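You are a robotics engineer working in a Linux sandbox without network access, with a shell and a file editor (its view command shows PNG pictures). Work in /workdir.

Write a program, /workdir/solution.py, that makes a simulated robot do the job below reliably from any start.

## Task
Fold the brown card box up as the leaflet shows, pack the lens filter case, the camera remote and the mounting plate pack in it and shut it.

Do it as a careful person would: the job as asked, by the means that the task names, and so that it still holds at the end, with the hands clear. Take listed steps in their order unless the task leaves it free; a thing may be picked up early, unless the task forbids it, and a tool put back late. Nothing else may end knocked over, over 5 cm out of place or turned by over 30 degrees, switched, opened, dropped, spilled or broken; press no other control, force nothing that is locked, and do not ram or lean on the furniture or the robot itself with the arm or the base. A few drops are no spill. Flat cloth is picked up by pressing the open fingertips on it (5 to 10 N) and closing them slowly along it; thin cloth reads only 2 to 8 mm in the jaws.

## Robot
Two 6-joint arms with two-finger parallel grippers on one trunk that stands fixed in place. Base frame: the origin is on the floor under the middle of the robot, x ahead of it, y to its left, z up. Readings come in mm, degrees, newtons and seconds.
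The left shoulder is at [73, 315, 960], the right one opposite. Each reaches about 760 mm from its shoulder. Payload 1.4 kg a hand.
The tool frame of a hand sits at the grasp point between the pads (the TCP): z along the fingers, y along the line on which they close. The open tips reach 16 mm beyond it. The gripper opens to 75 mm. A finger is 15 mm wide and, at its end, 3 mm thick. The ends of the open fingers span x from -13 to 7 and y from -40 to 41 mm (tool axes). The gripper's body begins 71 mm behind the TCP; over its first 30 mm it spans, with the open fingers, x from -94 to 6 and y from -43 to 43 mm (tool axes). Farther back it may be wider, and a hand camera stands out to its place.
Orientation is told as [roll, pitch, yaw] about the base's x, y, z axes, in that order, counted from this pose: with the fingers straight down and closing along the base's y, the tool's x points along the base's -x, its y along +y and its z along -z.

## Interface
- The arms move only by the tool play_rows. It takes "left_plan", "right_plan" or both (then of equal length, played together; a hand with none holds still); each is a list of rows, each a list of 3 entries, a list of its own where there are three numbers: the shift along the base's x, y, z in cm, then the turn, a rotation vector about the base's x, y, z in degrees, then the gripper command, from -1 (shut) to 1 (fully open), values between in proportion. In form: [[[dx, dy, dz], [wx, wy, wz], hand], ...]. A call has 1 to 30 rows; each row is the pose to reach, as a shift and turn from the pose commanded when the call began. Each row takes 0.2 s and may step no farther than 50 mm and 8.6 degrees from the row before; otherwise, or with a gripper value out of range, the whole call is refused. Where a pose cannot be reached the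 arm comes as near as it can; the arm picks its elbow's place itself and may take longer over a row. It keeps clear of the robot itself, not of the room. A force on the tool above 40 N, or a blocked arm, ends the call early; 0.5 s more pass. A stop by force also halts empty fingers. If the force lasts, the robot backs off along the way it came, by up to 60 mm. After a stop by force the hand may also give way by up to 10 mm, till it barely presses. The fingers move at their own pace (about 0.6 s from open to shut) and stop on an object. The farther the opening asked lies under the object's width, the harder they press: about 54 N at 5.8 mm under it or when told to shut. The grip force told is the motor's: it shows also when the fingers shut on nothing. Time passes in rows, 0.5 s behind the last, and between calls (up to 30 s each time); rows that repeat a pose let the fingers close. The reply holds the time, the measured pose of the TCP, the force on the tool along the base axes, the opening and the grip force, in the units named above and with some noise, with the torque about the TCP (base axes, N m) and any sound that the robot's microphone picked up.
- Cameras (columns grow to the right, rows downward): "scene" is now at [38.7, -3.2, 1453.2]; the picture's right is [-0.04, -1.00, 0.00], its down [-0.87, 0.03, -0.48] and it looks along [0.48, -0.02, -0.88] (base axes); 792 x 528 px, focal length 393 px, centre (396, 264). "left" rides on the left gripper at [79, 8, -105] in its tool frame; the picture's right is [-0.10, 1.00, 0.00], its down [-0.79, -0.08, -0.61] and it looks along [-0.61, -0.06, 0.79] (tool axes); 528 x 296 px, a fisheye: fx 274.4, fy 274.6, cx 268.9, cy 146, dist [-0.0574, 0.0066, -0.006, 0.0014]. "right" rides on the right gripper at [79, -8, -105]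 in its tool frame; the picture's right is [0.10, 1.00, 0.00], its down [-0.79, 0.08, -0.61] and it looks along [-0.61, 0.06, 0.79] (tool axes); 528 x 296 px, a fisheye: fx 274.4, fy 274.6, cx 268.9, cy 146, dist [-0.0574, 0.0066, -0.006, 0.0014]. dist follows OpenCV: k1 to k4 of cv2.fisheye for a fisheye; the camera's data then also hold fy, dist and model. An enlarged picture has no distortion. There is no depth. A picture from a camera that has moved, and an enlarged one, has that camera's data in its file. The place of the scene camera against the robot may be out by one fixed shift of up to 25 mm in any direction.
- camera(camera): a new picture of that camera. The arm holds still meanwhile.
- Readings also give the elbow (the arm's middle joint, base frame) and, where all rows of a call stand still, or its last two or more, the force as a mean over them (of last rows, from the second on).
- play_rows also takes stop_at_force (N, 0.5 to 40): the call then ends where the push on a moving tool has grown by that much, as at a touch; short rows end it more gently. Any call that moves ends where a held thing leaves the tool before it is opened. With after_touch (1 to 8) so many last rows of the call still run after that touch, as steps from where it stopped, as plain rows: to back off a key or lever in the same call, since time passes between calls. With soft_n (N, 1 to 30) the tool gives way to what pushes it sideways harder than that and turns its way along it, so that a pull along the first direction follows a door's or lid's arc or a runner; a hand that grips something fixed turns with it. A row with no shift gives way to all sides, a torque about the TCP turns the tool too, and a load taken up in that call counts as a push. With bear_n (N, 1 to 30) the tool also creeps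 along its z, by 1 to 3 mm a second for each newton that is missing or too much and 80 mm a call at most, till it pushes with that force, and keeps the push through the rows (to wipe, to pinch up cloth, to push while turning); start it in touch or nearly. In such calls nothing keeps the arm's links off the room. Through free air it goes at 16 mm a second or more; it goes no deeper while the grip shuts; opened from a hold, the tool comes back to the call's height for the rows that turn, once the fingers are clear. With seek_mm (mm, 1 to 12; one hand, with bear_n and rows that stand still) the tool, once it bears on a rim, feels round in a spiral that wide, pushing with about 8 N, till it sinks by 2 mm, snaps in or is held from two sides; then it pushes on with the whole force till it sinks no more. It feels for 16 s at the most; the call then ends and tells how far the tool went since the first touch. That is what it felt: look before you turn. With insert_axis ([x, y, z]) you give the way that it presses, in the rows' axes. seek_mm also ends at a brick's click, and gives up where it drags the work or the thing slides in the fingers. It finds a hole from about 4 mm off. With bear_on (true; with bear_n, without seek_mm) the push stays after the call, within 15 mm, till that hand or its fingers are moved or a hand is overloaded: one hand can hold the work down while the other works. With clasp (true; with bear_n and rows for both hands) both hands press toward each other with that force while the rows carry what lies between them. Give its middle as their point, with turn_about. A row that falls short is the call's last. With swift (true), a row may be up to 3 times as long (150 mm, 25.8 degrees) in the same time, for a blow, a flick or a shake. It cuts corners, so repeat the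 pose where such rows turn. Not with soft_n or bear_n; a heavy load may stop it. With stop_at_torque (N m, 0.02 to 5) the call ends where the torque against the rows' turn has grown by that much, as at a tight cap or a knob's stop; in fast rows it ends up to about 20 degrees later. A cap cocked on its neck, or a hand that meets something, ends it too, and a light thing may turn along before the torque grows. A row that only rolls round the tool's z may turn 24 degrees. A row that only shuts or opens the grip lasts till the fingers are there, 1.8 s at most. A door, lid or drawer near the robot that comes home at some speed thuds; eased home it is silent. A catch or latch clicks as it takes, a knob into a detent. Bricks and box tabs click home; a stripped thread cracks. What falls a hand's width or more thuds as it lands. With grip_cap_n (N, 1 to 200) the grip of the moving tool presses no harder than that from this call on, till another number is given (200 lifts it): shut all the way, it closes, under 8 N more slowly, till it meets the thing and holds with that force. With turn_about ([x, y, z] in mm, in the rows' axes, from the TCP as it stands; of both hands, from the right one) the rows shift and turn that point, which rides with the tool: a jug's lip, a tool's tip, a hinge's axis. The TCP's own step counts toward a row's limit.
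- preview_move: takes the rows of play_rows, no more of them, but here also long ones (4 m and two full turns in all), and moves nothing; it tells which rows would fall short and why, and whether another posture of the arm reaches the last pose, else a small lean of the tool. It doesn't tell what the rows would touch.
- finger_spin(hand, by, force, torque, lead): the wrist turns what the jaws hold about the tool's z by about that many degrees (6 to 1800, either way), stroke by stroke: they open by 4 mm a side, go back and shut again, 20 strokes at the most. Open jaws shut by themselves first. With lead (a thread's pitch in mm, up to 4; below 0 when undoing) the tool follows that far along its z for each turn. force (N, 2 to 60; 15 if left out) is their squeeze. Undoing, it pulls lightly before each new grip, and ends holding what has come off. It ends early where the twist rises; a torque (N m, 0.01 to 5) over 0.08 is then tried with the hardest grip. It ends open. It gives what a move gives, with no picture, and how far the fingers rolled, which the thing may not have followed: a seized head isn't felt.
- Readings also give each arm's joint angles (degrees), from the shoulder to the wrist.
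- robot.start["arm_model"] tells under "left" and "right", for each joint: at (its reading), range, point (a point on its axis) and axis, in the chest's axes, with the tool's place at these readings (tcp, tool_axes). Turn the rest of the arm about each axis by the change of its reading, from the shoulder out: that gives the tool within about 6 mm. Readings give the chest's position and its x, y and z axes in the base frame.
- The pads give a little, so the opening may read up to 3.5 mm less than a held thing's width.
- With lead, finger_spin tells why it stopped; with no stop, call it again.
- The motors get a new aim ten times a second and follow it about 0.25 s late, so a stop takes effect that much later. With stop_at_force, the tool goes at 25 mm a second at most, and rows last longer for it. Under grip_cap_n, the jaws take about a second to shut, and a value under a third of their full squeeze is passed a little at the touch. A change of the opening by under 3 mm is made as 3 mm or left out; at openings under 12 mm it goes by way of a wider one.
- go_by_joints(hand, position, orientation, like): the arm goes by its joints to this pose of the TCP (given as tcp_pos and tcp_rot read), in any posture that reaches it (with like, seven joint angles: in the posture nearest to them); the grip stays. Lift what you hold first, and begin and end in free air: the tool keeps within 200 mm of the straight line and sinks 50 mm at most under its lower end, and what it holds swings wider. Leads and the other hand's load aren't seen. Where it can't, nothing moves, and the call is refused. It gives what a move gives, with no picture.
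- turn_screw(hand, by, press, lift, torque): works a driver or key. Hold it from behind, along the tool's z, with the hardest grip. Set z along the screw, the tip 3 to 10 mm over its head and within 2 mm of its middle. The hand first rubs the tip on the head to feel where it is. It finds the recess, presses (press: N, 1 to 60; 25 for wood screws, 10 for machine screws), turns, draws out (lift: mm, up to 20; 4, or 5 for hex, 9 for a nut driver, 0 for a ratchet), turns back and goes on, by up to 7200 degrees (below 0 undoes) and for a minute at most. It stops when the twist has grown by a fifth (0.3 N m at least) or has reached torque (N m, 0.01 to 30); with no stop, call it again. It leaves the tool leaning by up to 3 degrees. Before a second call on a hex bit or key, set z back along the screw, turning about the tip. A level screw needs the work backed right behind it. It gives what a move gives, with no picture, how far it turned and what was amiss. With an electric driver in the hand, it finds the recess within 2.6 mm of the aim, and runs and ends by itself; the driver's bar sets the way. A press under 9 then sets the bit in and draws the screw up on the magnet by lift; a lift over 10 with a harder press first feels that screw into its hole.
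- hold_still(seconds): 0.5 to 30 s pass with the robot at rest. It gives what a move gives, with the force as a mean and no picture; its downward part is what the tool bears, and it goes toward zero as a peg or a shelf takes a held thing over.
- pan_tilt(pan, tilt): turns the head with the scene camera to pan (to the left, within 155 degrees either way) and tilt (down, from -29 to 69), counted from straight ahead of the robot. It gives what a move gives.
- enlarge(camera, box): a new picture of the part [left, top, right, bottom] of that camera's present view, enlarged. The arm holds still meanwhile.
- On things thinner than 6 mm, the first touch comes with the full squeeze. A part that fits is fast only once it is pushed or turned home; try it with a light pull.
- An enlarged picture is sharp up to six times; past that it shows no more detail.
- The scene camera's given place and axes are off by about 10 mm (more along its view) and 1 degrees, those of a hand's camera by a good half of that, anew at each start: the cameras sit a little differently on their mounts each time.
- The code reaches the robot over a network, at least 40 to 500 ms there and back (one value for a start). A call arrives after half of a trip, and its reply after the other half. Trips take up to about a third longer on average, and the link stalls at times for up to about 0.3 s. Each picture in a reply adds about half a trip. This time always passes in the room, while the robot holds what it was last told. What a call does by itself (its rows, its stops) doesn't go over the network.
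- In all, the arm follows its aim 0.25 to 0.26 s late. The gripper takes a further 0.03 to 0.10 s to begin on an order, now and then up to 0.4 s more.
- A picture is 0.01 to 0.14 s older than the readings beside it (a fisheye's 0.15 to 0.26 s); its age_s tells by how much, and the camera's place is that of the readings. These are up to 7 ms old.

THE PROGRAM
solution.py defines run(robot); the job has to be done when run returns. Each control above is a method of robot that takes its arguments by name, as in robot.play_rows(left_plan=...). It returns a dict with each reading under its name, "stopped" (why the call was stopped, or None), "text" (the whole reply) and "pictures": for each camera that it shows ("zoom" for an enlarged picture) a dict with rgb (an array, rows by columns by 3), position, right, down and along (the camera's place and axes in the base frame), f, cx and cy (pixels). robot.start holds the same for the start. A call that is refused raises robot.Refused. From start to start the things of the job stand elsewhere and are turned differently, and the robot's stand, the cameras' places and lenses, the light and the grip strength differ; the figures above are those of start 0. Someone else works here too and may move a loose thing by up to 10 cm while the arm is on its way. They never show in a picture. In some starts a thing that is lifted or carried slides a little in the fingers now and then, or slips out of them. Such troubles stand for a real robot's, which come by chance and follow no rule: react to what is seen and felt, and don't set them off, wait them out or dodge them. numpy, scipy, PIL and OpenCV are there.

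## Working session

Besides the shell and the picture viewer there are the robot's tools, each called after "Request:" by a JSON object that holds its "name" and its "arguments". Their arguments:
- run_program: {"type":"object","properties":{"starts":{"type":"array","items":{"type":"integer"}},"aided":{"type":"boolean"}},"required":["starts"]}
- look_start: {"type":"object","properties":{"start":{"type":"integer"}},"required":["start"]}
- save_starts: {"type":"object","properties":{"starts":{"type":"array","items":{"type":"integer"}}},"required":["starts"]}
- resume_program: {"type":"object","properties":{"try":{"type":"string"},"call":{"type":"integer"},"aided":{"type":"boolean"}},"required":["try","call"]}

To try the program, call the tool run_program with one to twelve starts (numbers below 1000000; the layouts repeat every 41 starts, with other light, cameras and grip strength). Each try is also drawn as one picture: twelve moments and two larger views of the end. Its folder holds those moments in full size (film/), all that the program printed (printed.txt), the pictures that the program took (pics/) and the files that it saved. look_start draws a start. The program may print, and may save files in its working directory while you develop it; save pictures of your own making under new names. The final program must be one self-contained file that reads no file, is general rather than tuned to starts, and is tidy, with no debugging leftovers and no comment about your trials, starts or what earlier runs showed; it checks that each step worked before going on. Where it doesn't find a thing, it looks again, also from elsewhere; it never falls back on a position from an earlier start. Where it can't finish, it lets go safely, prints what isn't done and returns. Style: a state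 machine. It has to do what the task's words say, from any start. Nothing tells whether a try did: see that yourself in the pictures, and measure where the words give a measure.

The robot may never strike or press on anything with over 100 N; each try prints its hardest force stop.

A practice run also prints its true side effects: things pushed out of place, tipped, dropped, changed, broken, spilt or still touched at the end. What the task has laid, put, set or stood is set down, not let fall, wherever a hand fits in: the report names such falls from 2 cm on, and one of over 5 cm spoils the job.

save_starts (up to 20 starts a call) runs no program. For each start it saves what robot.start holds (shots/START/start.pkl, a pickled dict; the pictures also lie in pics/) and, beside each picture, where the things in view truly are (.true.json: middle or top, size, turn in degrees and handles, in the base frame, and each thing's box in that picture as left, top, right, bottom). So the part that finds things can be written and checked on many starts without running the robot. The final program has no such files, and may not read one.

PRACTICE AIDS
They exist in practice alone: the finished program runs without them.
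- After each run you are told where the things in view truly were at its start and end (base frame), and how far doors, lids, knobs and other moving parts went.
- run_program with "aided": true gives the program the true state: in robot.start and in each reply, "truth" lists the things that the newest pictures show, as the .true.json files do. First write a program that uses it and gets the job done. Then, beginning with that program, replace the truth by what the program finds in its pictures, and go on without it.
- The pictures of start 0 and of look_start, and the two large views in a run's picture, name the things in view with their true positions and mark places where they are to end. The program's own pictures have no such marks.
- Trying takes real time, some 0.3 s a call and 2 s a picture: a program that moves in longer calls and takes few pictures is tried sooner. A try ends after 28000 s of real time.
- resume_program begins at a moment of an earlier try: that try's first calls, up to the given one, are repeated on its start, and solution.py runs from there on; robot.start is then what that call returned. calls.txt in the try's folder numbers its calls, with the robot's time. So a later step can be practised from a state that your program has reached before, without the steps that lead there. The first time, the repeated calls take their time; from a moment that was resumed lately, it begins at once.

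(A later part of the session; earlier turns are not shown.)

View /workdir/view/a.png

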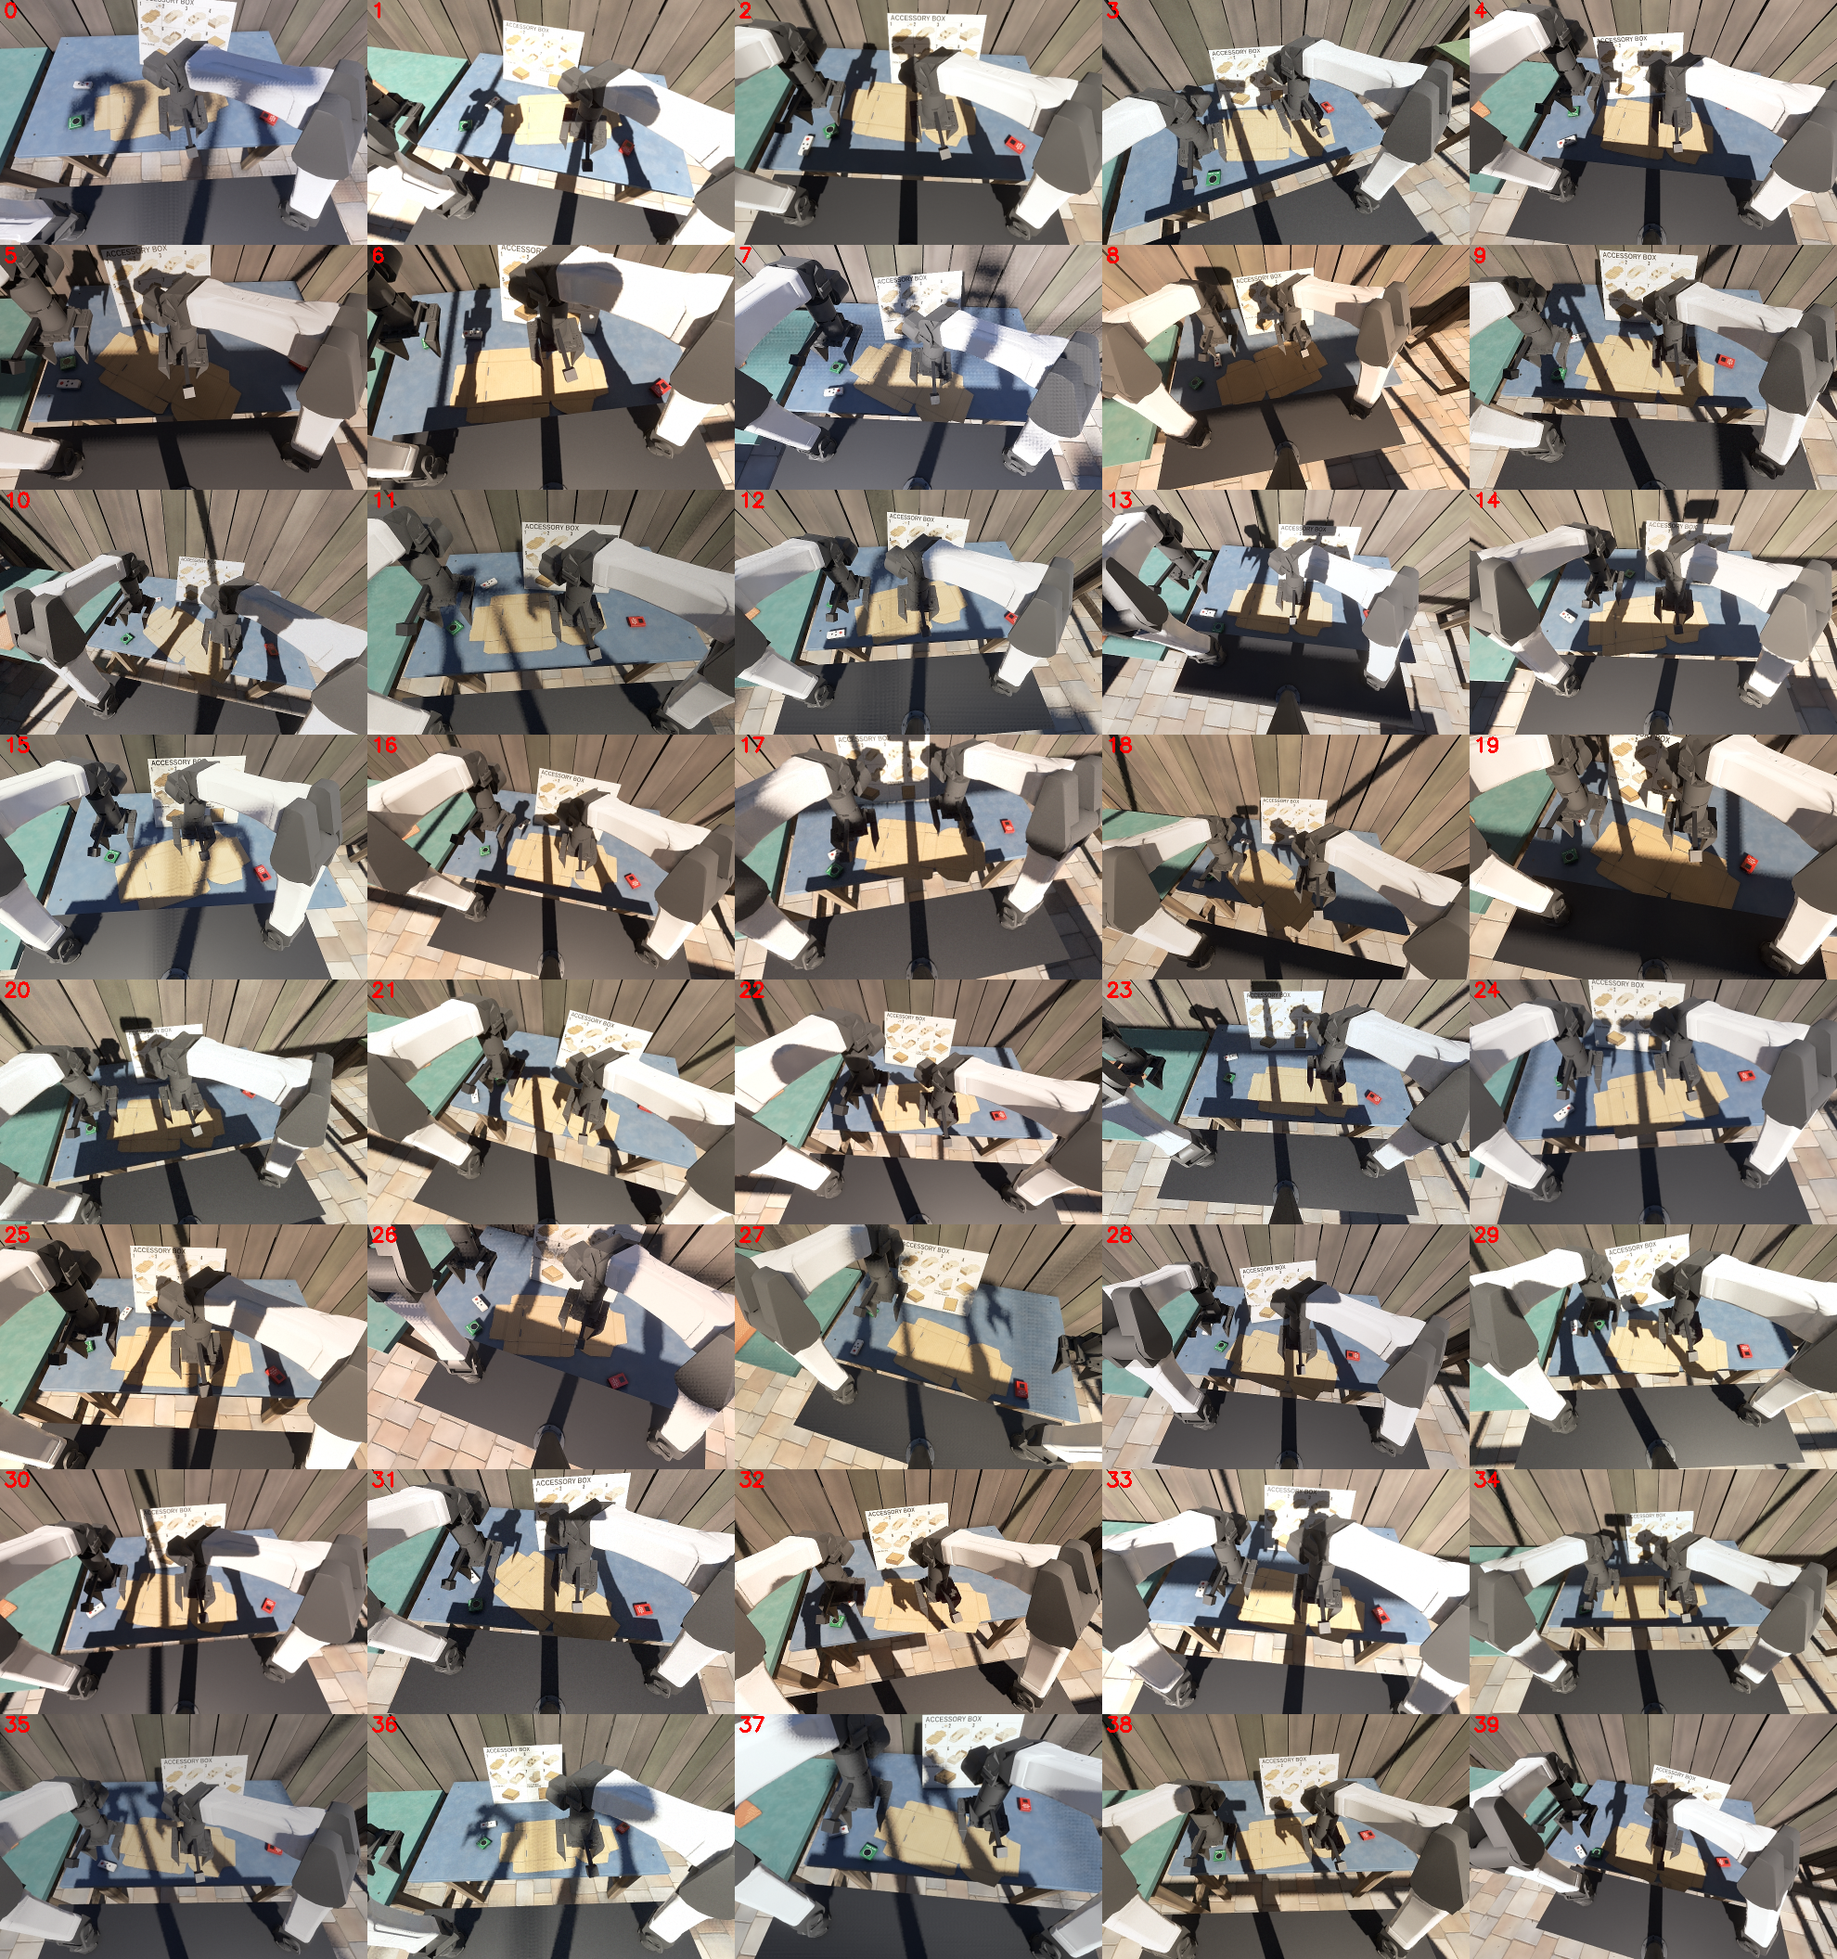

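```bash
cd /workdir; ls; ls dev tools; cat tools/mk; wc -l dev/*.py; cat dev/lib1.py
```

```text
__pycache__
dev
pics
runs
shots
solution.py
start0
tools
view
dev:
e1.py
e10.py
e11.py
e12.py
e13.py
e14.py
e15.py
e16.py
e17.py
e18.py
e19.py
e2.py
e20.py
e21.py
e22.py
e23.py
e2b.py
e3.py
e4.py
e5.py
e6.py
e7.py
e8.py
e9.py
fold1.py
fold10.py
fold2.py
fold3.py
fold4.py
fold5.py
fold6.py
fold7.py
fold8.py
fold9.py
lib0.py
lib1.py

tools:
L
R
S
geom.py
km.py
mk
mont.py
rch.py
reach.py
reach2.py
rect.py
summ.py
top.py
#!/bin/bash
cd /workdir; cat dev/lib1.py dev/fold2.py dev/fold4.py dev/fold5.py dev/fold6.py dev/fold7.py dev/fold8.py dev/fold9.py dev/fold10.py "$@" > solution.py; python3 -m py_compile solution.py
   25 dev/e1.py
   12 dev/e10.py
   31 dev/e11.py
    8 dev/e12.py
    7 dev/e13.py
    8 dev/e14.py
    9 dev/e15.py
    7 dev/e16.py
    6 dev/e17.py
    7 dev/e18.py
   12 dev/e19.py
   31 dev/e2.py
    8 dev/e20.py
    6 dev/e21.py
    6 dev/e22.py
   11 dev/e23.py
   11 dev/e2b.py
   11 dev/e3.py
   25 dev/e4.py
   10 dev/e5.py
    7 dev/e6.py
   23 dev/e7.py
   24 dev/e8.py
   11 dev/e9.py
   39 dev/fold1.py
  202 dev/fold10.py
   34 dev/fold2.py
   24 dev/fold3.py
   54 dev/fold4.py
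   56 dev/fold5.py
   27 dev/fold6.py
  122 dev/fold7.py
  189 dev/fold8.py
  176 dev/fold9.py
  124 dev/lib0.py
  144 dev/lib1.py
 1507 total
import numpy as np, cv2, pickle
from scipy.spatial.transform import Rotation as Rot
np.set_printoptions(precision=1,suppress=True,linewidth=200)
LOG=open('log.txt','w')
def log(*a):
    print(*['%.1f'%x if isinstance(x,(float,np.floating)) else x for x in a],file=LOG,flush=True)
R0=np.diag([-1.,1,-1]); TZ=740.
def A(*x): return np.array(x,float)
UP=A(0,0,1)
def rpy(r,p,y): return Rot.from_euler('xyz',[r,p,y],degrees=True).as_matrix()@R0
def torpy(R): return Rot.from_matrix(R@R0).as_euler('xyz',degrees=True)
def unit(v): v=np.array(v,float); return v/np.linalg.norm(v)
def rot(ax,deg): return Rot.from_rotvec(unit(ax)*np.radians(deg)).as_matrix()
def sind(x): return np.sin(np.radians(x))
def cosd(x): return np.cos(np.radians(x))
def atand(y,x): return np.degrees(np.arctan2(y,x))
def frame(z,x):
    z=unit(z); x=unit(np.array(x,float)-z*(z@x)); return np.stack([x,np.cross(z,x),z],1)
def ik(h,p,R):
    W=np.array(p)-166.3*R[:,2]-44*R[:,0]-A(60,300 if h=='left' else -300,960)
    j1=np.arctan2(W[1],W[0]); Q=rot([0,0,1],-np.degrees(j1))@R
    z=Q[:,2]; j5=np.arcsin(np.clip(z[1],-1,1)); pitch=np.arctan2(-z[2],z[0])
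    u=A(np.cos(pitch),0,-np.sin(pitch)); x0=A(-np.sin(pitch),0,-np.cos(pitch))
    j6=np.arctan2(Q[:,0]@np.cross(z,x0),Q[:,0]@x0)
    r=np.hypot(W[0],W[1])-20-74*u[0]; zz=W[2]-74*u[2]; D=np.hypot(r,zz); L1,L2=264,np.hypot(245,60)
    reach=L1+L2-D; D=min(D,L1+L2-1e-6)
    up=np.arctan2(zz,r)+np.arccos((L1**2+D*D-L2**2)/(2*L1*D)); fo=np.arctan2(zz,r)-np.arccos((L2**2+D*D-L1**2)/(2*L2*D))-np.arctan2(60,245)
    j2=90-np.degrees(up); j3=90-np.degrees(fo)-j2; j4=np.degrees(pitch+fo)
    q=A(np.degrees(j1),j2,j3,j4,np.degrees(j5),np.degrees(j6))
    return q,min(reach,88-abs(q[3]),88-abs(q[4]),118-abs(q[5]),175-j3)
KP=A(80,80,80,10,10,10)
def chain(h,q):
    o=A(60,300 if h=='left' else -300,960); P=[];X=[]
    M=rot([0,0,1],q[0]); P.append(o);X.append(A(0,0,1))
    p=o+M@A(20,0,0); y=M[:,1]; P.append(p);X.append(y)
    M=M@rot([0,1,0],q[1]); p=p+M@A(0,0,264); P.append(p);X.append(y)
    M=M@rot([0,1,0],q[2]-90); p=p+M@A(245,0,60); P.append(p);X.append(y)
    M=M@rot([0,1,0],q[3]); p=p+M@A(74,0,0); P.append(p);X.append(M[:,2])
    M=M@rot([0,0,1],q[4]); P.append(p);X.append(M[:,0])
    M=M@rot([1,0,0],q[5]); R=M@np.array([[0,0,1.],[0,1,0],[-1,0,0]])
    return np.array(P),np.array(X),p+R@A(44,0,166.3),R
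def loaded(h,p,R,F,at,M=None):
    """pose to command so that the tool, held at (p,R), pushes with F at the point `at` and twists with M"""
    q=ik(h,p,R)[0]; P,X,p0,R0_=chain(h,q)
    tau=np.cross(X,at-P)@F/1000+(0 if M is None else X@M)
    _,_,p1,R1=chain(h,q+np.degrees(tau/KP))
    return p+p1-p0,R1@R0_.T@R
TIP=A(0,0,16)
def grip(w): return float(np.clip(w/37.5-1,-1,1))
def aim(h,pt,R,w=None,tp=TIP,F=None,at=None,M=None):
    p=pt-R@tp
    if F is not None: p,R=loaded(h,p,R,np.array(F,float),pt if at is None else at,M)
    return (p,R,None if w is None else grip(w))
class Rig:
    def __init__(s,robot):
        s.r=robot; s.last=robot.start; s.n=0; s.T={}; s.note(robot.start)
        s.cmd={h:[s.pos(h),s.R(h),-1 if s.last[h+'_grasp_force']>4 else grip(s.w(h))] for h in('left','right')}
    def note(s,r):
        s.fresh=set()
        for t in r.get('truth',[]):
            n=t['name'].replace('brown card box','').strip() or 'box'; s.T[n]=t; s.fresh.add(n)
    def pos(s,h): return np.array(s.last[h+'_tcp_pos'],float)
    def R(s,h): return rpy(*s.last[h+'_tcp_rot'])
    def F(s,h): return np.array(s.last[h+'_ft_force'],float)
    def Tq(s,h): return np.array(s.last[h+'_ft_torque'],float)
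    def w(s,h): return s.last[h+'_opening']
    def pt(s,h,tp=TIP): return s.pos(h)+s.R(h)@tp
    def call(s,name,**k):
        r=getattr(s.r,name)(**k); s.n+=1
        if 'left_tcp_pos' in r: s.last=r
        s.note(r)
        for l in r['text'].split('\n'):
            if not l.startswith(('clock','left_','right_','chest','head pan','taken','stops so far')) and 'joints allow' not in l and 'times; it has' not in l: log('  !',s.n,l[:260])
        return r
    def joints(s,h,pose):
        p,R=pose[:2]
        r=s.call('go_by_joints',hand=h,position=[float(x) for x in p],orientation=[float(x) for x in torpy(R)])
        s.cmd[h][0]=np.array(p,float); s.cmd[h][1]=R
    def move(s,step=30,turn=7,hold=0,**k):
        W={h:k.pop(h) for h in('left','right') if h in k}
        n=max(len(w) for w in W.values())
        cur={h:list(s.cmd[h]) for h in W}; rows={h:[] for h in W}
        for i in range(n):
            nx={}; m=1
            for h,w in W.items():
                t=list(w[min(i,len(w)-1)])+[None]*2
                t=[cur[h][j] if t[j] is None else t[j] for j in range(3)]; t[0]=np.array(t[0],float); nx[h]=t
                m=max(m,int(np.ceil(np.linalg.norm(t[0]-cur[h][0])/step-1e-6)),int(np.ceil(np.degrees(Rot.from_matrix(t[1]@cur[h][1].T).magnitude())/turn-1e-6)))
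            for h in W:
                rv=Rot.from_matrix(nx[h][1]@cur[h][1].T).as_rotvec()
                for j in range(1,m+1):
                    f=j/m; rows[h].append([cur[h][0]+(nx[h][0]-cur[h][0])*f,Rot.from_rotvec(rv*f).as_matrix()@cur[h][1],nx[h][2]])
                cur[h]=nx[h]
        for h in W: rows[h]+=[rows[h][-1]]*hold
        N=len(rows[h])
        for a in range(0,N,30):
            kw={}
            for h in W:
                p0,Rc,_=s.cmd[h]
                kw[h+'_plan']=[[((p-p0)/10).tolist(),np.degrees(Rot.from_matrix(R@Rc.T).as_rotvec()).tolist(),float(g)] for p,R,g in rows[h][a:a+30]]
            r=s.call('play_rows',**kw,**k)
            if r['stopped'] or 'out of reach' in r['text']:
                for h in W: s.cmd[h]=[s.pos(h),s.R(h),rows[h][a][2]]
                return False
            for h in W: s.cmd[h]=list(rows[h][a:a+30][-1])
        return True
    def servo(s,h,pose,tol=1.5,n=3):
        p,R=pose[:2]
        for i in range(n):
            e=p-s.pos(h)
            if np.linalg.norm(e)<tol: break
            s.move(**{h:[(s.cmd[h][0]+e,R@s.R(h).T@s.cmd[h][1])]})
        return s.cmd[h][0]-p
    def zoom(s,P,w):
        if not hasattr(s,'scene'): s.scene=s.call('camera',camera='scene')['pictures']['scene']
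        p=s.scene; d=np.array(P)-p['position']; z=d@p['along']
        u,v=p['cx']+p['f']*d@p['right']/z,p['cy']+p['f']*d@p['down']/z
        hw=w/2*p['f']/z
        return s.call('enlarge',camera='scene',box=[int(u-hw),int(v-hw*2/3),int(u+hw),int(v+hw*2/3)])
    def angles(s):
        return ' '.join(''.join(w[0] for w in n.split())+('=' if n in s.fresh else '~')+'%.0f'%t['now'] for n,t in sorted(s.T.items()) if 'now' in t and abs(t['now'])>.5)
    def tb(s):
        t=s.T['box']; return '%s%s y%d t%d'%('' if 'box' in s.fresh else '~',t['centre'][:2],(t['yaw']+360)%360-180,t['tilt'])
    def box(s):
        t=s.T['box']; return Box(t['centre'],(t['yaw']+360)%360-180)
class Box:
    def __init__(s,c,yaw): s.c=A(c[0],c[1],TZ); s.yaw=yaw; s.M=rot([0,0,1],yaw)
    def P(s,a,b,z): return s.c+s.M@A(a,b,z)
    def V(s,a,b,z): return s.M@A(a,b,z)
    def of(s,p): return s.M.T@(p-s.c)
def handR(inw,phi,beta,cam):
    t=np.cross(UP,inw)*cam
    return frame(-(UP*cosd(phi)+inw*sind(phi))*cosd(beta)-t*sind(beta),t)
PARK={'left':(A(250,480,1000),rpy(0,0,0),1),'right':(A(250,-480,1000),rpy(0,0,0),1)}
def drag(g,B,T):
    pts={'left':(-20,110),'right':(-20,-200)}
    R={'left':handR(A(1,0,0),0,20,1),'right':handR(A(1,0,0),0,20,-1)}
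    def at(X,z,F=None): return {h:[aim(h,X.P(*pts[h],z),R[h],0,F=F)] for h in pts}
    for h in pts: g.joints(h,at(B,60)[h][0])
    g.move(**at(B,12),hold=2)
    g.move(**at(B,3,(0,0,-4)),step=10)
    g.move(**at(T,3,(0,0,-4)),step=15)
    g.move(**at(T,12),step=5); g.move(**at(T,80))
    log('drag',g.tb())
```

```bash
cd /workdir; cat dev/fold2.py dev/fold4.py dev/fold5.py dev/fold7.py
```

```text
class Crease:
    def __init__(s,g,h,c,inw,L,beta,cam,name):
        s.g,s.h,s.c,s.inw,s.L,s.beta,s.cam,s.name=g,h,c,inw,L,beta,cam,name
        s.t=np.cross(UP,inw); s.sy=np.sign(handR(inw,0,beta,cam)[:,1]@inw); s.bias=A(0,0,0); s.lev=0
    def f1(s,w): return A(0,s.sy*w/2,16)
    def phi(s): return np.degrees(np.arcsin(-s.sy*s.g.R(s.h)[2,1]))
    def loc(s,p): return A((p-s.c)@s.inw,(p-s.c)@s.t,p[2]-TZ)
    def at(s,u,z): return s.c+s.inw*u+UP*z
    def st(s,tag):
        g,h=s.g,s.h; w=g.w(h)
        log(g.n,tag,s.loc(g.pt(h,s.f1(w))),s.loc(g.pt(h,s.f1(-w))),'phi',s.phi(),'w',w,'gf',g.last[h+'_grasp_force'],'F',A(g.F(h)@s.inw,g.F(h)@s.t,g.F(h)[2]),'T %.2f'%(g.Tq(h)@s.t),g.tb(),g.angles())
    def pose(s,u,z,ph,y,gw,P=0,x=0,Fu=0):
        """tool point y (inward of the middle) at (u,z); press P at u=x"""
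        return aim(s.h,s.at(u,z)+s.bias,handR(s.inw,ph+s.lev,s.beta,s.cam),gw,s.f1(2*y),s.inw*Fu-UP*P,s.at(x,0))
    def go(s,*poses,**k): return s.g.move(**{s.h:list(poses)},**k)
    def arc(s,th,ph,hh,P,under=4,M=.35):
        r=th-ph; w=hh*cosd(r)/sind(r)+3/sind(r)
        return s.pose(-s.L*cosd(th)-hh*sind(ph),s.L*sind(th)+1.5-hh*cosd(ph),ph,-w/2,max(0,w-under) if r<85 else 0,P,min(150,M*1000/max(P,1)) if P else 0)
    def raise_(s,th0,th1,ph1,hold=0):
        L=s.L; u2=-L*cosd(th0); z=4 if th0<30 else min(L*sind(th0)-25,15); hh=L*sind(th0)-z+1.5
        w=min(75,L*cosd(th0)+30)
        s.g.joints(s.h,s.pose(u2-10,90,0,-w/2,w))
        s.go(s.pose(u2-10,90,0,-w/2,w),hold=1)
        s.go(s.pose(u2-10,z+8,0,-w/2,w),hold=1); s.st('down')
        s.go(s.pose(u2-10,z,0,-w/2,w,3,u2+w/2)); s.st('down')
        n=8; k=np.linspace(0,1,n+1)
        ps=[s.arc(th0+(th1-th0)*f,ph1*min(1,f*1.2),hh,8,M=.35*min(1,f*3)) for f in k]
        s.go(ps[0],hold=2,grip_cap_n=35); s.st('pinch')
        s.go(*ps[1:5]); s.st('half')
        s.go(*ps[5:],hold=1+hold); s.st('top')
        b=s.arc(th1-25,max(0,ph1-25),hh,3,M=0)
        s.go(b); s.st('ease')
        s.go((None,None,grip(60)),hold=2); s.st('open')
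        s.go(s.pose(-15,100,0,0,60)); s.g.call('camera',camera=s.h); s.st('free')
def drag(g,B,T):
    pts={'left':(-20,110),'right':(-20,-200)}
    R={'left':handR(A(1,0,0),0,20,1),'right':handR(A(1,0,0),0,20,-1)}
    def at(X,z,P=0,fr=0):
        out={}
        for h in pts:
            d=T.P(*pts[h],0)-B.P(*pts[h],0); d=d/max(np.linalg.norm(d),15)
            out[h]=[aim(h,X.P(*pts[h],z),R[h],0,F=-UP*P+d*fr)]
        return out
    for h in pts: g.joints(h,at(B,60)[h][0])
    g.move(**at(B,12),hold=1)
    g.move(**at(B,3,5),step=10)
    g.move(**at(T,3,5,2.3),step=15)
    g.move(**at(T,3,3),step=15)
    g.move(**at(T,12),step=8); g.move(**at(T,80))
    log('drag',g.tb())
def place(g,T):
    for i in range(4):
        B=g.box()
        if np.linalg.norm(B.c-T.c)<12 and abs(B.yaw-T.yaw)<3: break
        drag(g,B,T)
def cop(s):
    g=s.g; return -(g.Tq(s.h)@s.t+.016*g.F(s.h)@s.inw)/g.F(s.h)[2]*1000
def pry(s,P=15,cap=15,Fu=1.5,top=36,turn=4):
    g=s.g; L=s.L; s.bias=A(0,0,0); s.lev=0
    w=min(75,L+24); d=(w-L)/2+1
    g.joints(s.h,s.pose(d,70,-2,w/2,w))
    s.go(s.pose(d,13,-2,w/2,w),hold=1)
    s.bias=g.servo(s.h,s.pose(d,13,-2,w/2,w),n=2)
    ph=-3.
    s.go(s.pose(d,3,ph,w/2,w,2,d-w/2),s.pose(d,3,ph,w/2,w,P,d-w/2),step=12)
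    def level(u,w,n,ph):
        gain=.07; last=0
        for i in range(n):
            x=cop(s)
            if -14<x<8: break
            if x*last<0: gain*=.6
            last=x; ph+=(-3-x)*gain
            s.go(s.pose(u,3,ph,w/2,w,P,u-w/2))
        s.st('level %d %.0f'%(i,cop(s)))
        return ph
    ph=level(d,w,5,ph)
    u=(d+4)/2; w=L+4
    s.go(s.pose(u,3,ph,w/2,w,P,u-w/2),grip_cap_n=30,hold=2)
    ph=level(u,w,3,ph)
    s.lev=ph; u=2
    s.go(s.pose(u,3,1,w/2,L+.5,P,u-15,Fu),s.pose(u,3,5,w/2,L+.5,P,u,Fu),s.pose(u,3,9,w/2,L+.5,P,u+8,Fu),s.pose(u,3,top,w/2,L-3,P,u+18,Fu),turn=turn,grip_cap_n=cap); s.st('top')
    held=g.last[s.h+'_grasp_force']>4; th=g.T[s.name]['now']
    s.go(s.pose(u,3,top-8,w/2,75,6,u),s.pose(u,11,10,37.5,75),s.pose(u,70,0,37.5,75),step=20,turn=6); s.st('free')
    return held,int(th)
PANELS=(('right side',(-91.6,-30),(1,0),59,30,-1),('left side',(91.6,-40),(-1,0),59,30,1),('left lid wing',(87,-255),(-1,0),47,0,1),('right lid wing',(-87,-255),(1,0),47,0,-1),('lid flap',(0,-323.7),(0,1),50,0,1))
def crease(g,name,h='right'):
    _,pt,inw,L,beta,cam=[p for p in PANELS if p[0]==name][0]; B=g.box()
    return Crease(g,h,B.P(*pt,0),B.V(*inw,0),L,beta,cam,name)
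def pry(s,P=20,Fu=3,stages=((4,8),(12,10),(21,12),(30,13),(38,14))):
    g=s.g; L=s.L; s.bias=A(0,0,0); s.lev=0
    w=min(75,L+22); d=(w-L)/2+(2 if L<60 else 0); c=d-w/2
    g.joints(s.h,s.pose(c,70,-2,0,w))
    s.go(s.pose(c,15,-2,0,w),hold=1,grip_cap_n=200)
    s.bias=g.servo(s.h,s.pose(c,15,-2,0,w),n=2)
    ph=-3.
    s.go(s.pose(c,1.5,ph,0,w,2,c),s.pose(c,1.5,ph,0,w,P*.6,c),step=12)
    z=float(np.clip(s.loc(g.pt(s.h))[2],-10,10))
    gain=.07; last=0
    for i in range(5):
        s.go(s.pose(c,z,ph,0,w,P*.8,c))
        x=cop(s)
        if -26<x<4: break
        if x*last<0: gain*=.6
        last=x; ph+=(-11-x)*gain
    s.st('level %d %.0f'%(i,x))
    w=L+5
    s.go(s.pose(c,z,ph,0,w,P*.8,c),grip_cap_n=30); s.st('gap %.0f'%cop(s))
    s.lev=ph; c_=L-15; p0=0; tr=[]
    for ph,cap in stages:
        w=g.w(s.h); u,_,z=s.loc(g.pt(s.h,s.f1(w)))
        if p0==0: ps=[s.pose(u,z,0,w/2,c_,P,u-w/2),s.pose(u,z,0,w/2,c_,P,u-w/3,Fu/3),s.pose(u,z,1,w/2,c_,P,u-w/6,Fu*2/3)]
        else: ps=[]
        s.go(*ps,s.pose(u,z,ph,w/2,c_,P,u+min(ph,23)*13/P,Fu),turn=3,grip_cap_n=cap); s.st('r%d'%ph); p0=ph
        tr.append('%d/%d/%d'%(g.T[s.name]['now'],g.w(s.h)-L,g.last[s.h+'_grasp_force']))
        if g.last[s.h+'_grasp_force']<2 and g.w(s.h)<L-8: break
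    w=g.w(s.h)
    s.go(s.pose(u,z,ph*.8,w/2,75,5,u),s.pose(u,z+8,ph*.3,w/2,75),s.pose(u,70,0,37.5,75),step=20,turn=6); s.st('free')
    return ' '.join(tr),int(g.T[s.name]['now'])
def cop(s):
    g=s.g; return -(g.Tq(s.h)@s.t)/max(g.F(s.h)[2],3)*1000
def jac(h,q):
    P,X,p,R=chain(h,q); return np.hstack([np.cross(X,p-P)/1000,X]).T
def amp(h,q):
    Ji=np.linalg.pinv(jac(h,q).T); fr=A(.5,.9,.7,.12,.1,.05)
    return np.linalg.norm(np.abs(Ji[:3])@fr)
HINGE={'right side':((-91.6,0),(1,0),59,55),'left side':((91.6,0),(-1,0),59,55),'left lid wing':((87,-255),(-1,0),47,25),'right lid wing':((-87,-255),(1,0),47,25),'lid flap':((0,-323.7),(0,1),50,45),'inner wall':((0,157.4),(0,-1),58,20)}
def crease(g,name,hands=('left','right')):
    pt,inw,L,span=HINGE[name]; B=g.box(); inw=B.V(*inw,0); t=np.cross(UP,inw); o=[]
    for h in hands:
        for k in(-1,-.5,0,.5,1):
            c=B.P(*pt,0)+t*span*k
            for cam in(1,-1):
                for beta in(0,10,-10,20,-20,30,-30):
                    m=1e9;a=0
                    for phi,w,d in((-4,75,8),(18,62,3),(38,58,0),(36,25,45)):
                        R=handR(inw,phi,beta,cam); y=R[:,1]*np.sign(R[:,1]@inw)
                        q,mm=ik(h,c+inw*d-y*w/2-16*R[:,2],R); m=min(m,mm)
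                        if m<5: break
                        a=max(a,amp(h,q))
                    if m>=5: o.append((abs(beta)*.15+a+max(0,20-m)*.3+abs(k),h,k,cam,beta,a,m))
    _,h,k,cam,beta,a,m=min(o); log(name,h,k,cam,beta,a,m)
    other='left' if h=='right' else 'right'
    if np.linalg.norm(g.pos(other)-PARK[other][0])>40: g.joints(other,PARK[other])
    return Crease(g,h,B.P(*pt,0)+t*span*k,inw,L,beta,cam,name)
def reach(h,poses):
    m=1e9;a=0
    for p,R in poses:
        q,mm=ik(h,p,R); m=min(m,mm)
        if m<0: return m,99
        a=max(a,amp(h,q))
    return m,a
def crease(g,name,hands=('left','right'),keys=None,park=True):
    """keys: (phi,u,z) of the point between the tips"""
    pt,inw,L,span=HINGE[name]; B=g.box(); inw=B.V(*inw,0); t=np.cross(UP,inw); o=[]
    keys=keys or((-4,-30,0),(18,-26,10),(38,-23,18))
    for h in hands:
        for k in(-1,-.5,0,.5,1):
            c=B.P(*pt,0)+t*span*k
            for cam in(1,-1):
                for beta in(0,10,-10,20,-20,30,-30):
                    m,a=reach(h,[(c+inw*u+UP*z-16*handR(inw,phi,beta,cam)[:,2],handR(inw,phi,beta,cam)) for phi,u,z in keys])
                    if m>=3: o.append((abs(beta)*.15+a+max(0,20-m)*.3+abs(k),h,k,cam,beta,a,m))
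    if not o: return None
    _,h,k,cam,beta,a,m=min(o); log(name,h,k,cam,beta,a,m)
    other='left' if h=='right' else 'right'
    if park and np.linalg.norm(g.pos(other)-PARK[other][0])>40: g.joints(other,PARK[other])
    return Crease(g,h,B.P(*pt,0)+t*span*k,inw,L,beta,cam,name)
def grasp(s,th0):
    g=s.g; L=s.L; w=min(75,L*cosd(th0)+20); s.lev=0; s.bias=A(0,0,0)
    z=0 if th0<35 else L*sind(th0)-28; h=L*sind(th0)-z+1
    c=-L*cosd(th0)-13+w/2 if th0<75 else 0
    g.joints(s.h,s.pose(c,90,0,0,w))
    s.go(s.pose(c,z+15,0,0,w),hold=1,grip_cap_n=200)
    s.bias=g.servo(s.h,s.pose(c,z+15,0,0,w),n=1)
    s.go(s.pose(c,z+1.5,0,0,w,0 if z else 2,c),s.pose(c,z+1.5,0,0,w,0 if z else 6,c),step=12); s.st('down')
    ze=L-h-4
    s.go((None,None,grip(max(0,h/np.tan(np.radians(th0+15))))),*[s.pose(c*(1-f*f),z+1.5+(ze-z)*f,0,0,0,6,c*(1-f)) for f in(.1,.3,.55,.8,1)],hold=1); s.st('shut')
    return g.w(s.h)<8 and g.w(s.h)>1
def hinge(s):
    g=s.g; u,t,z=s.loc(g.pt(s.h)); ph=s.phi(); r=(z-1.5)/cosd(ph)
    return u-r*sind(ph),r
def roll(s,u0,r,ph,P=6,M=.3,w=0): return s.pose(u0+r*sind(ph),1.5+r*cosd(ph),ph,0,w,P,u0+M*1000/P if P else 0)
def over(s,ph1,hold):
    g=s.g; u0,r=hinge(s); s.bias=A(0,0,0)
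    s.go(*[roll(s,u0,r,ph) for ph in np.linspace(0,ph1,7)[1:]],hold=1); s.st('top')
    if hold: g.call('hold_still',seconds=hold)
    s.go(*[roll(s,u0,r,ph,2,0) for ph in np.linspace(ph1,ph1*.6-37,5)[1:]]); s.st('back')
    ph=s.phi()
    s.go((None,None,grip(30)),roll(s,u0,r+50,ph,0,w=30)); g.call('camera',camera=s.h); s.st('free')
def side(g,name,hold):
    for ph1 in(50,45,40,35):
        C=crease(g,name,keys=((0,-25,0),(0,0,38),(ph1,38*sind(ph1),38*cosd(ph1))))
        if C and abs(C.beta)<=20: break
    log('ph1',ph1)
    if grasp(C,g.T[name]['now']): over(C,ph1,hold)
def hold(g,h,a,b,P=10,lean=(0,0),F=(0,0),z=3):
    """press shut fingers on the blank at (a,b); lean: where the body leans to, box axes, degrees"""
    B=g.box(); pt=B.P(a,b,z); o=[]
    zt=unit(-UP-B.V(np.tan(np.radians(lean[0])),np.tan(np.radians(lean[1])),0))
    for yaw in range(0,360,15):
        R=frame(zt,B.V(cosd(yaw),sind(yaw),0)); m,am=reach(h,[(pt-16*zt,R)])
        if m>3: o.append((am+max(0,20-m)*.3+3*abs(sind(yaw)),yaw,R))
    _,yaw,R=min(o,key=lambda x:x[0])
    g.joints(h,aim(h,pt+UP*90,R,0))
    g.move(**{h:[aim(h,pt+UP*15,R,0)]},hold=1)
    g.move(**{h:[aim(h,pt,R,0,F=-UP*2),aim(h,pt,R,0,F=-UP*P+B.V(*F,0))]},step=12)
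    log('hold',h,yaw,B.of(g.pt(h)),g.F(h))
    return pt,R
def unhold(g,h,H):
    pt,R=H; g.move(**{h:[aim(h,pt+UP*10,R,0),aim(h,pt+UP*110,R,0)]},step=20)
def ear(g,h,sa,sb,peak=135,wait=5):
    B=g.box(); nm=('left' if sa>0 else 'right'); th=g.T[nm+' side']['now']; nm+=(' front ear' if sb>0 else ' back ear')
    e=B.V(sa*cosd(th),0,sind(th)); n=B.V(-sa*sind(th),0,cosd(th)); o=B.P(sa*91.6,sb*88.4,1.5); d0=B.V(0,sb,0)
    def pose(psi,up,cam,w=None,P=0):
        d=d0*cosd(psi)+n*sind(psi); return aim(h,o+e*up+d*35,frame(-e*cosd(cam[1])+d*sind(cam[1]),d*cam[0]),w,F=-UP*P)
    p0=g.T[nm]['now'] if nm in g.T else 0
    best=max((min(15,reach(h,[pose(p,u,cam)[:2] for p,u in((p0,95),(p0,35),(peak/2,35),(peak,35),(75,100))])[0])-abs(cam[1])*.3,cam) for cam in[(c,b) for c in(1,-1) for b in(0,10,-10,20,-20)]); cam=best[1]; log(nm,best)
    g.joints(h,pose(p0,95,cam))
    g.move(**{h:[pose(p0,75,cam,36)]},hold=1)
    g.move(**{h:[pose(p0,37,cam,36)]},hold=1)
    g.move(**{h:[pose(p0,37,cam,0)]},hold=1,grip_cap_n=200)
    def st(t):
        if t=='free': log(g.n,t,B.of(g.pt(h)),'w',g.w(h),'F',B.M.T@g.F(h),'Tz %.2f'%g.Tq(h)[2],g.tb(),g.angles())
    st('grip')
    g.move(**{h:[pose(p,37,cam,0,2) for p in np.linspace(p0,peak,19)[1:]]},turn=8.4,hold=1); st('peak')
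    if wait: g.call('hold_still',seconds=wait)
    r=(peak-14)*.64
    g.move(**{h:[pose(p,37,cam,0,0) for p in np.linspace(peak,r,8)[1:]]},turn=8.4); st('back')
    g.move(**{h:[(None,None,grip(24)),pose(r,100,cam,24)]}); st('free')

def carry(g,h,sa,T,b=0):
    B=g.box(); th=g.T[('left' if sa>0 else 'right')+' side']['now']
    def pose(X,up,v,w=None):
        e=X.V(sa*cosd(th),0,sind(th)); d=X.V(0,1,0)
        return aim(h,X.P(sa*91.6,b,1.5)+e*up,frame(-e*cosd(v[1])+d*sind(v[1]),d*v[0]),w)
    best=max((min(15,reach(h,[pose(X,u,v)[:2] for X in(B,T) for u in(35,100)])[0])-abs(v[1])*.3,v) for v in[(c,b) for c in(1,-1) for b in(0,15,-15,30,-30)]); v=best[1]; log('carry',best)
    g.joints(h,pose(B,100,v)); g.move(**{h:[pose(B,75,v,36),pose(B,37,v,36)]},hold=1); g.move(**{h:[pose(B,37,v,0)]},hold=1,grip_cap_n=200)
    g.move(**{h:[pose(Box(B.c+(T.c-B.c)*f,B.yaw+(T.yaw-B.yaw)*f),37,v,0) for f in np.linspace(0,1,7)[1:]]},step=20,turn=5,hold=1)
    g.move(**{h:[(None,None,grip(30)),pose(T,100,v,30)]}); log('carried',g.tb(),g.angles())
def park(g,*hs):
    for h in hs or PARK:
        if np.linalg.norm(g.pos(h)-PARK[h][0])>30: g.joints(h,PARK[h])
def look(g,w=450):
    park(g); g.call('camera',camera='scene'); g.zoom(g.box().c,w); log('look',g.tb(),g.angles())
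def ear(g,h,sa,sb,peak=135,wait=5):
    B=g.box(); nm=('left' if sa>0 else 'right'); th=g.T[nm+' side']['now']; nm+=(' front ear' if sb>0 else ' back ear')
    o=B.P(sa*91.6,sb*88.4,1.5); d0=B.V(0,sb,0)
    def pose(psi,up,v,w=None,P=0,free=False):
        cam,beta,t=v; e=B.V(sa*cosd(t),0,sind(t)); d=d0*cosd(psi)+B.V(-sa*sind(t),0,cosd(t))*sind(psi)
        R=frame(-e*cosd(beta)+d*sind(beta),d*cam)
        if free: psi=psi if psi>40 else psi/3; d=d0*cosd(psi)+B.V(-sa*sind(th),0,cosd(th))*sind(psi); return aim(h,o+B.V(sa*cosd(th),0,sind(th))*45+e*(up-45)+d*40,R,w)
        return aim(h,o+e*up+d*40,R,w,F=-UP*P)
    p0=20
    best=max((min(15,reach(h,[pose(p,u,v,free=u>40)[:2] for p,u in((p0,85),(p0,35),(peak/2,35),(peak,35),(75,85))])[0])-abs(v[1])*.3-abs(v[2]-85)*.3,v) for v in[(c,b,t) for c in(1,-1) for b in(0,10,-10,20,-20) for t in(78,85,92,99)]); v=best[1]; log(nm,best)
    g.joints(h,pose(p0,85,v,free=True))
    g.move(**{h:[pose(p0,80,v,36,free=True)]},hold=1)
    g.move(**{h:[pose(p0,37,v,36,free=True)]},hold=1)
    g.move(**{h:[(None,None,-1),pose(p0,37,v,0)]},grip_cap_n=200)
    def st(t):
        if t=='free': log(g.n,t,B.of(g.pt(h)),'w',g.w(h),'F',B.M.T@g.F(h),'Tz %.2f'%g.Tq(h)[2],g.tb(),g.angles())
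    st('grip')
    g.move(**{h:[pose(p,37,v,0,2) for p in np.linspace(p0,peak,19)[1:]]},turn=8.4,hold=1); st('peak')
    if wait: g.call('hold_still',seconds=wait)
    r=(peak-14)*.64
    g.move(**{h:[pose(p,37,v,0,0) for p in np.linspace(peak,r,8)[1:]]},turn=8.4); st('back')
    g.move(**{h:[(None,None,grip(28)),pose(r,85,v,28,free=True)]}); st('free')
```

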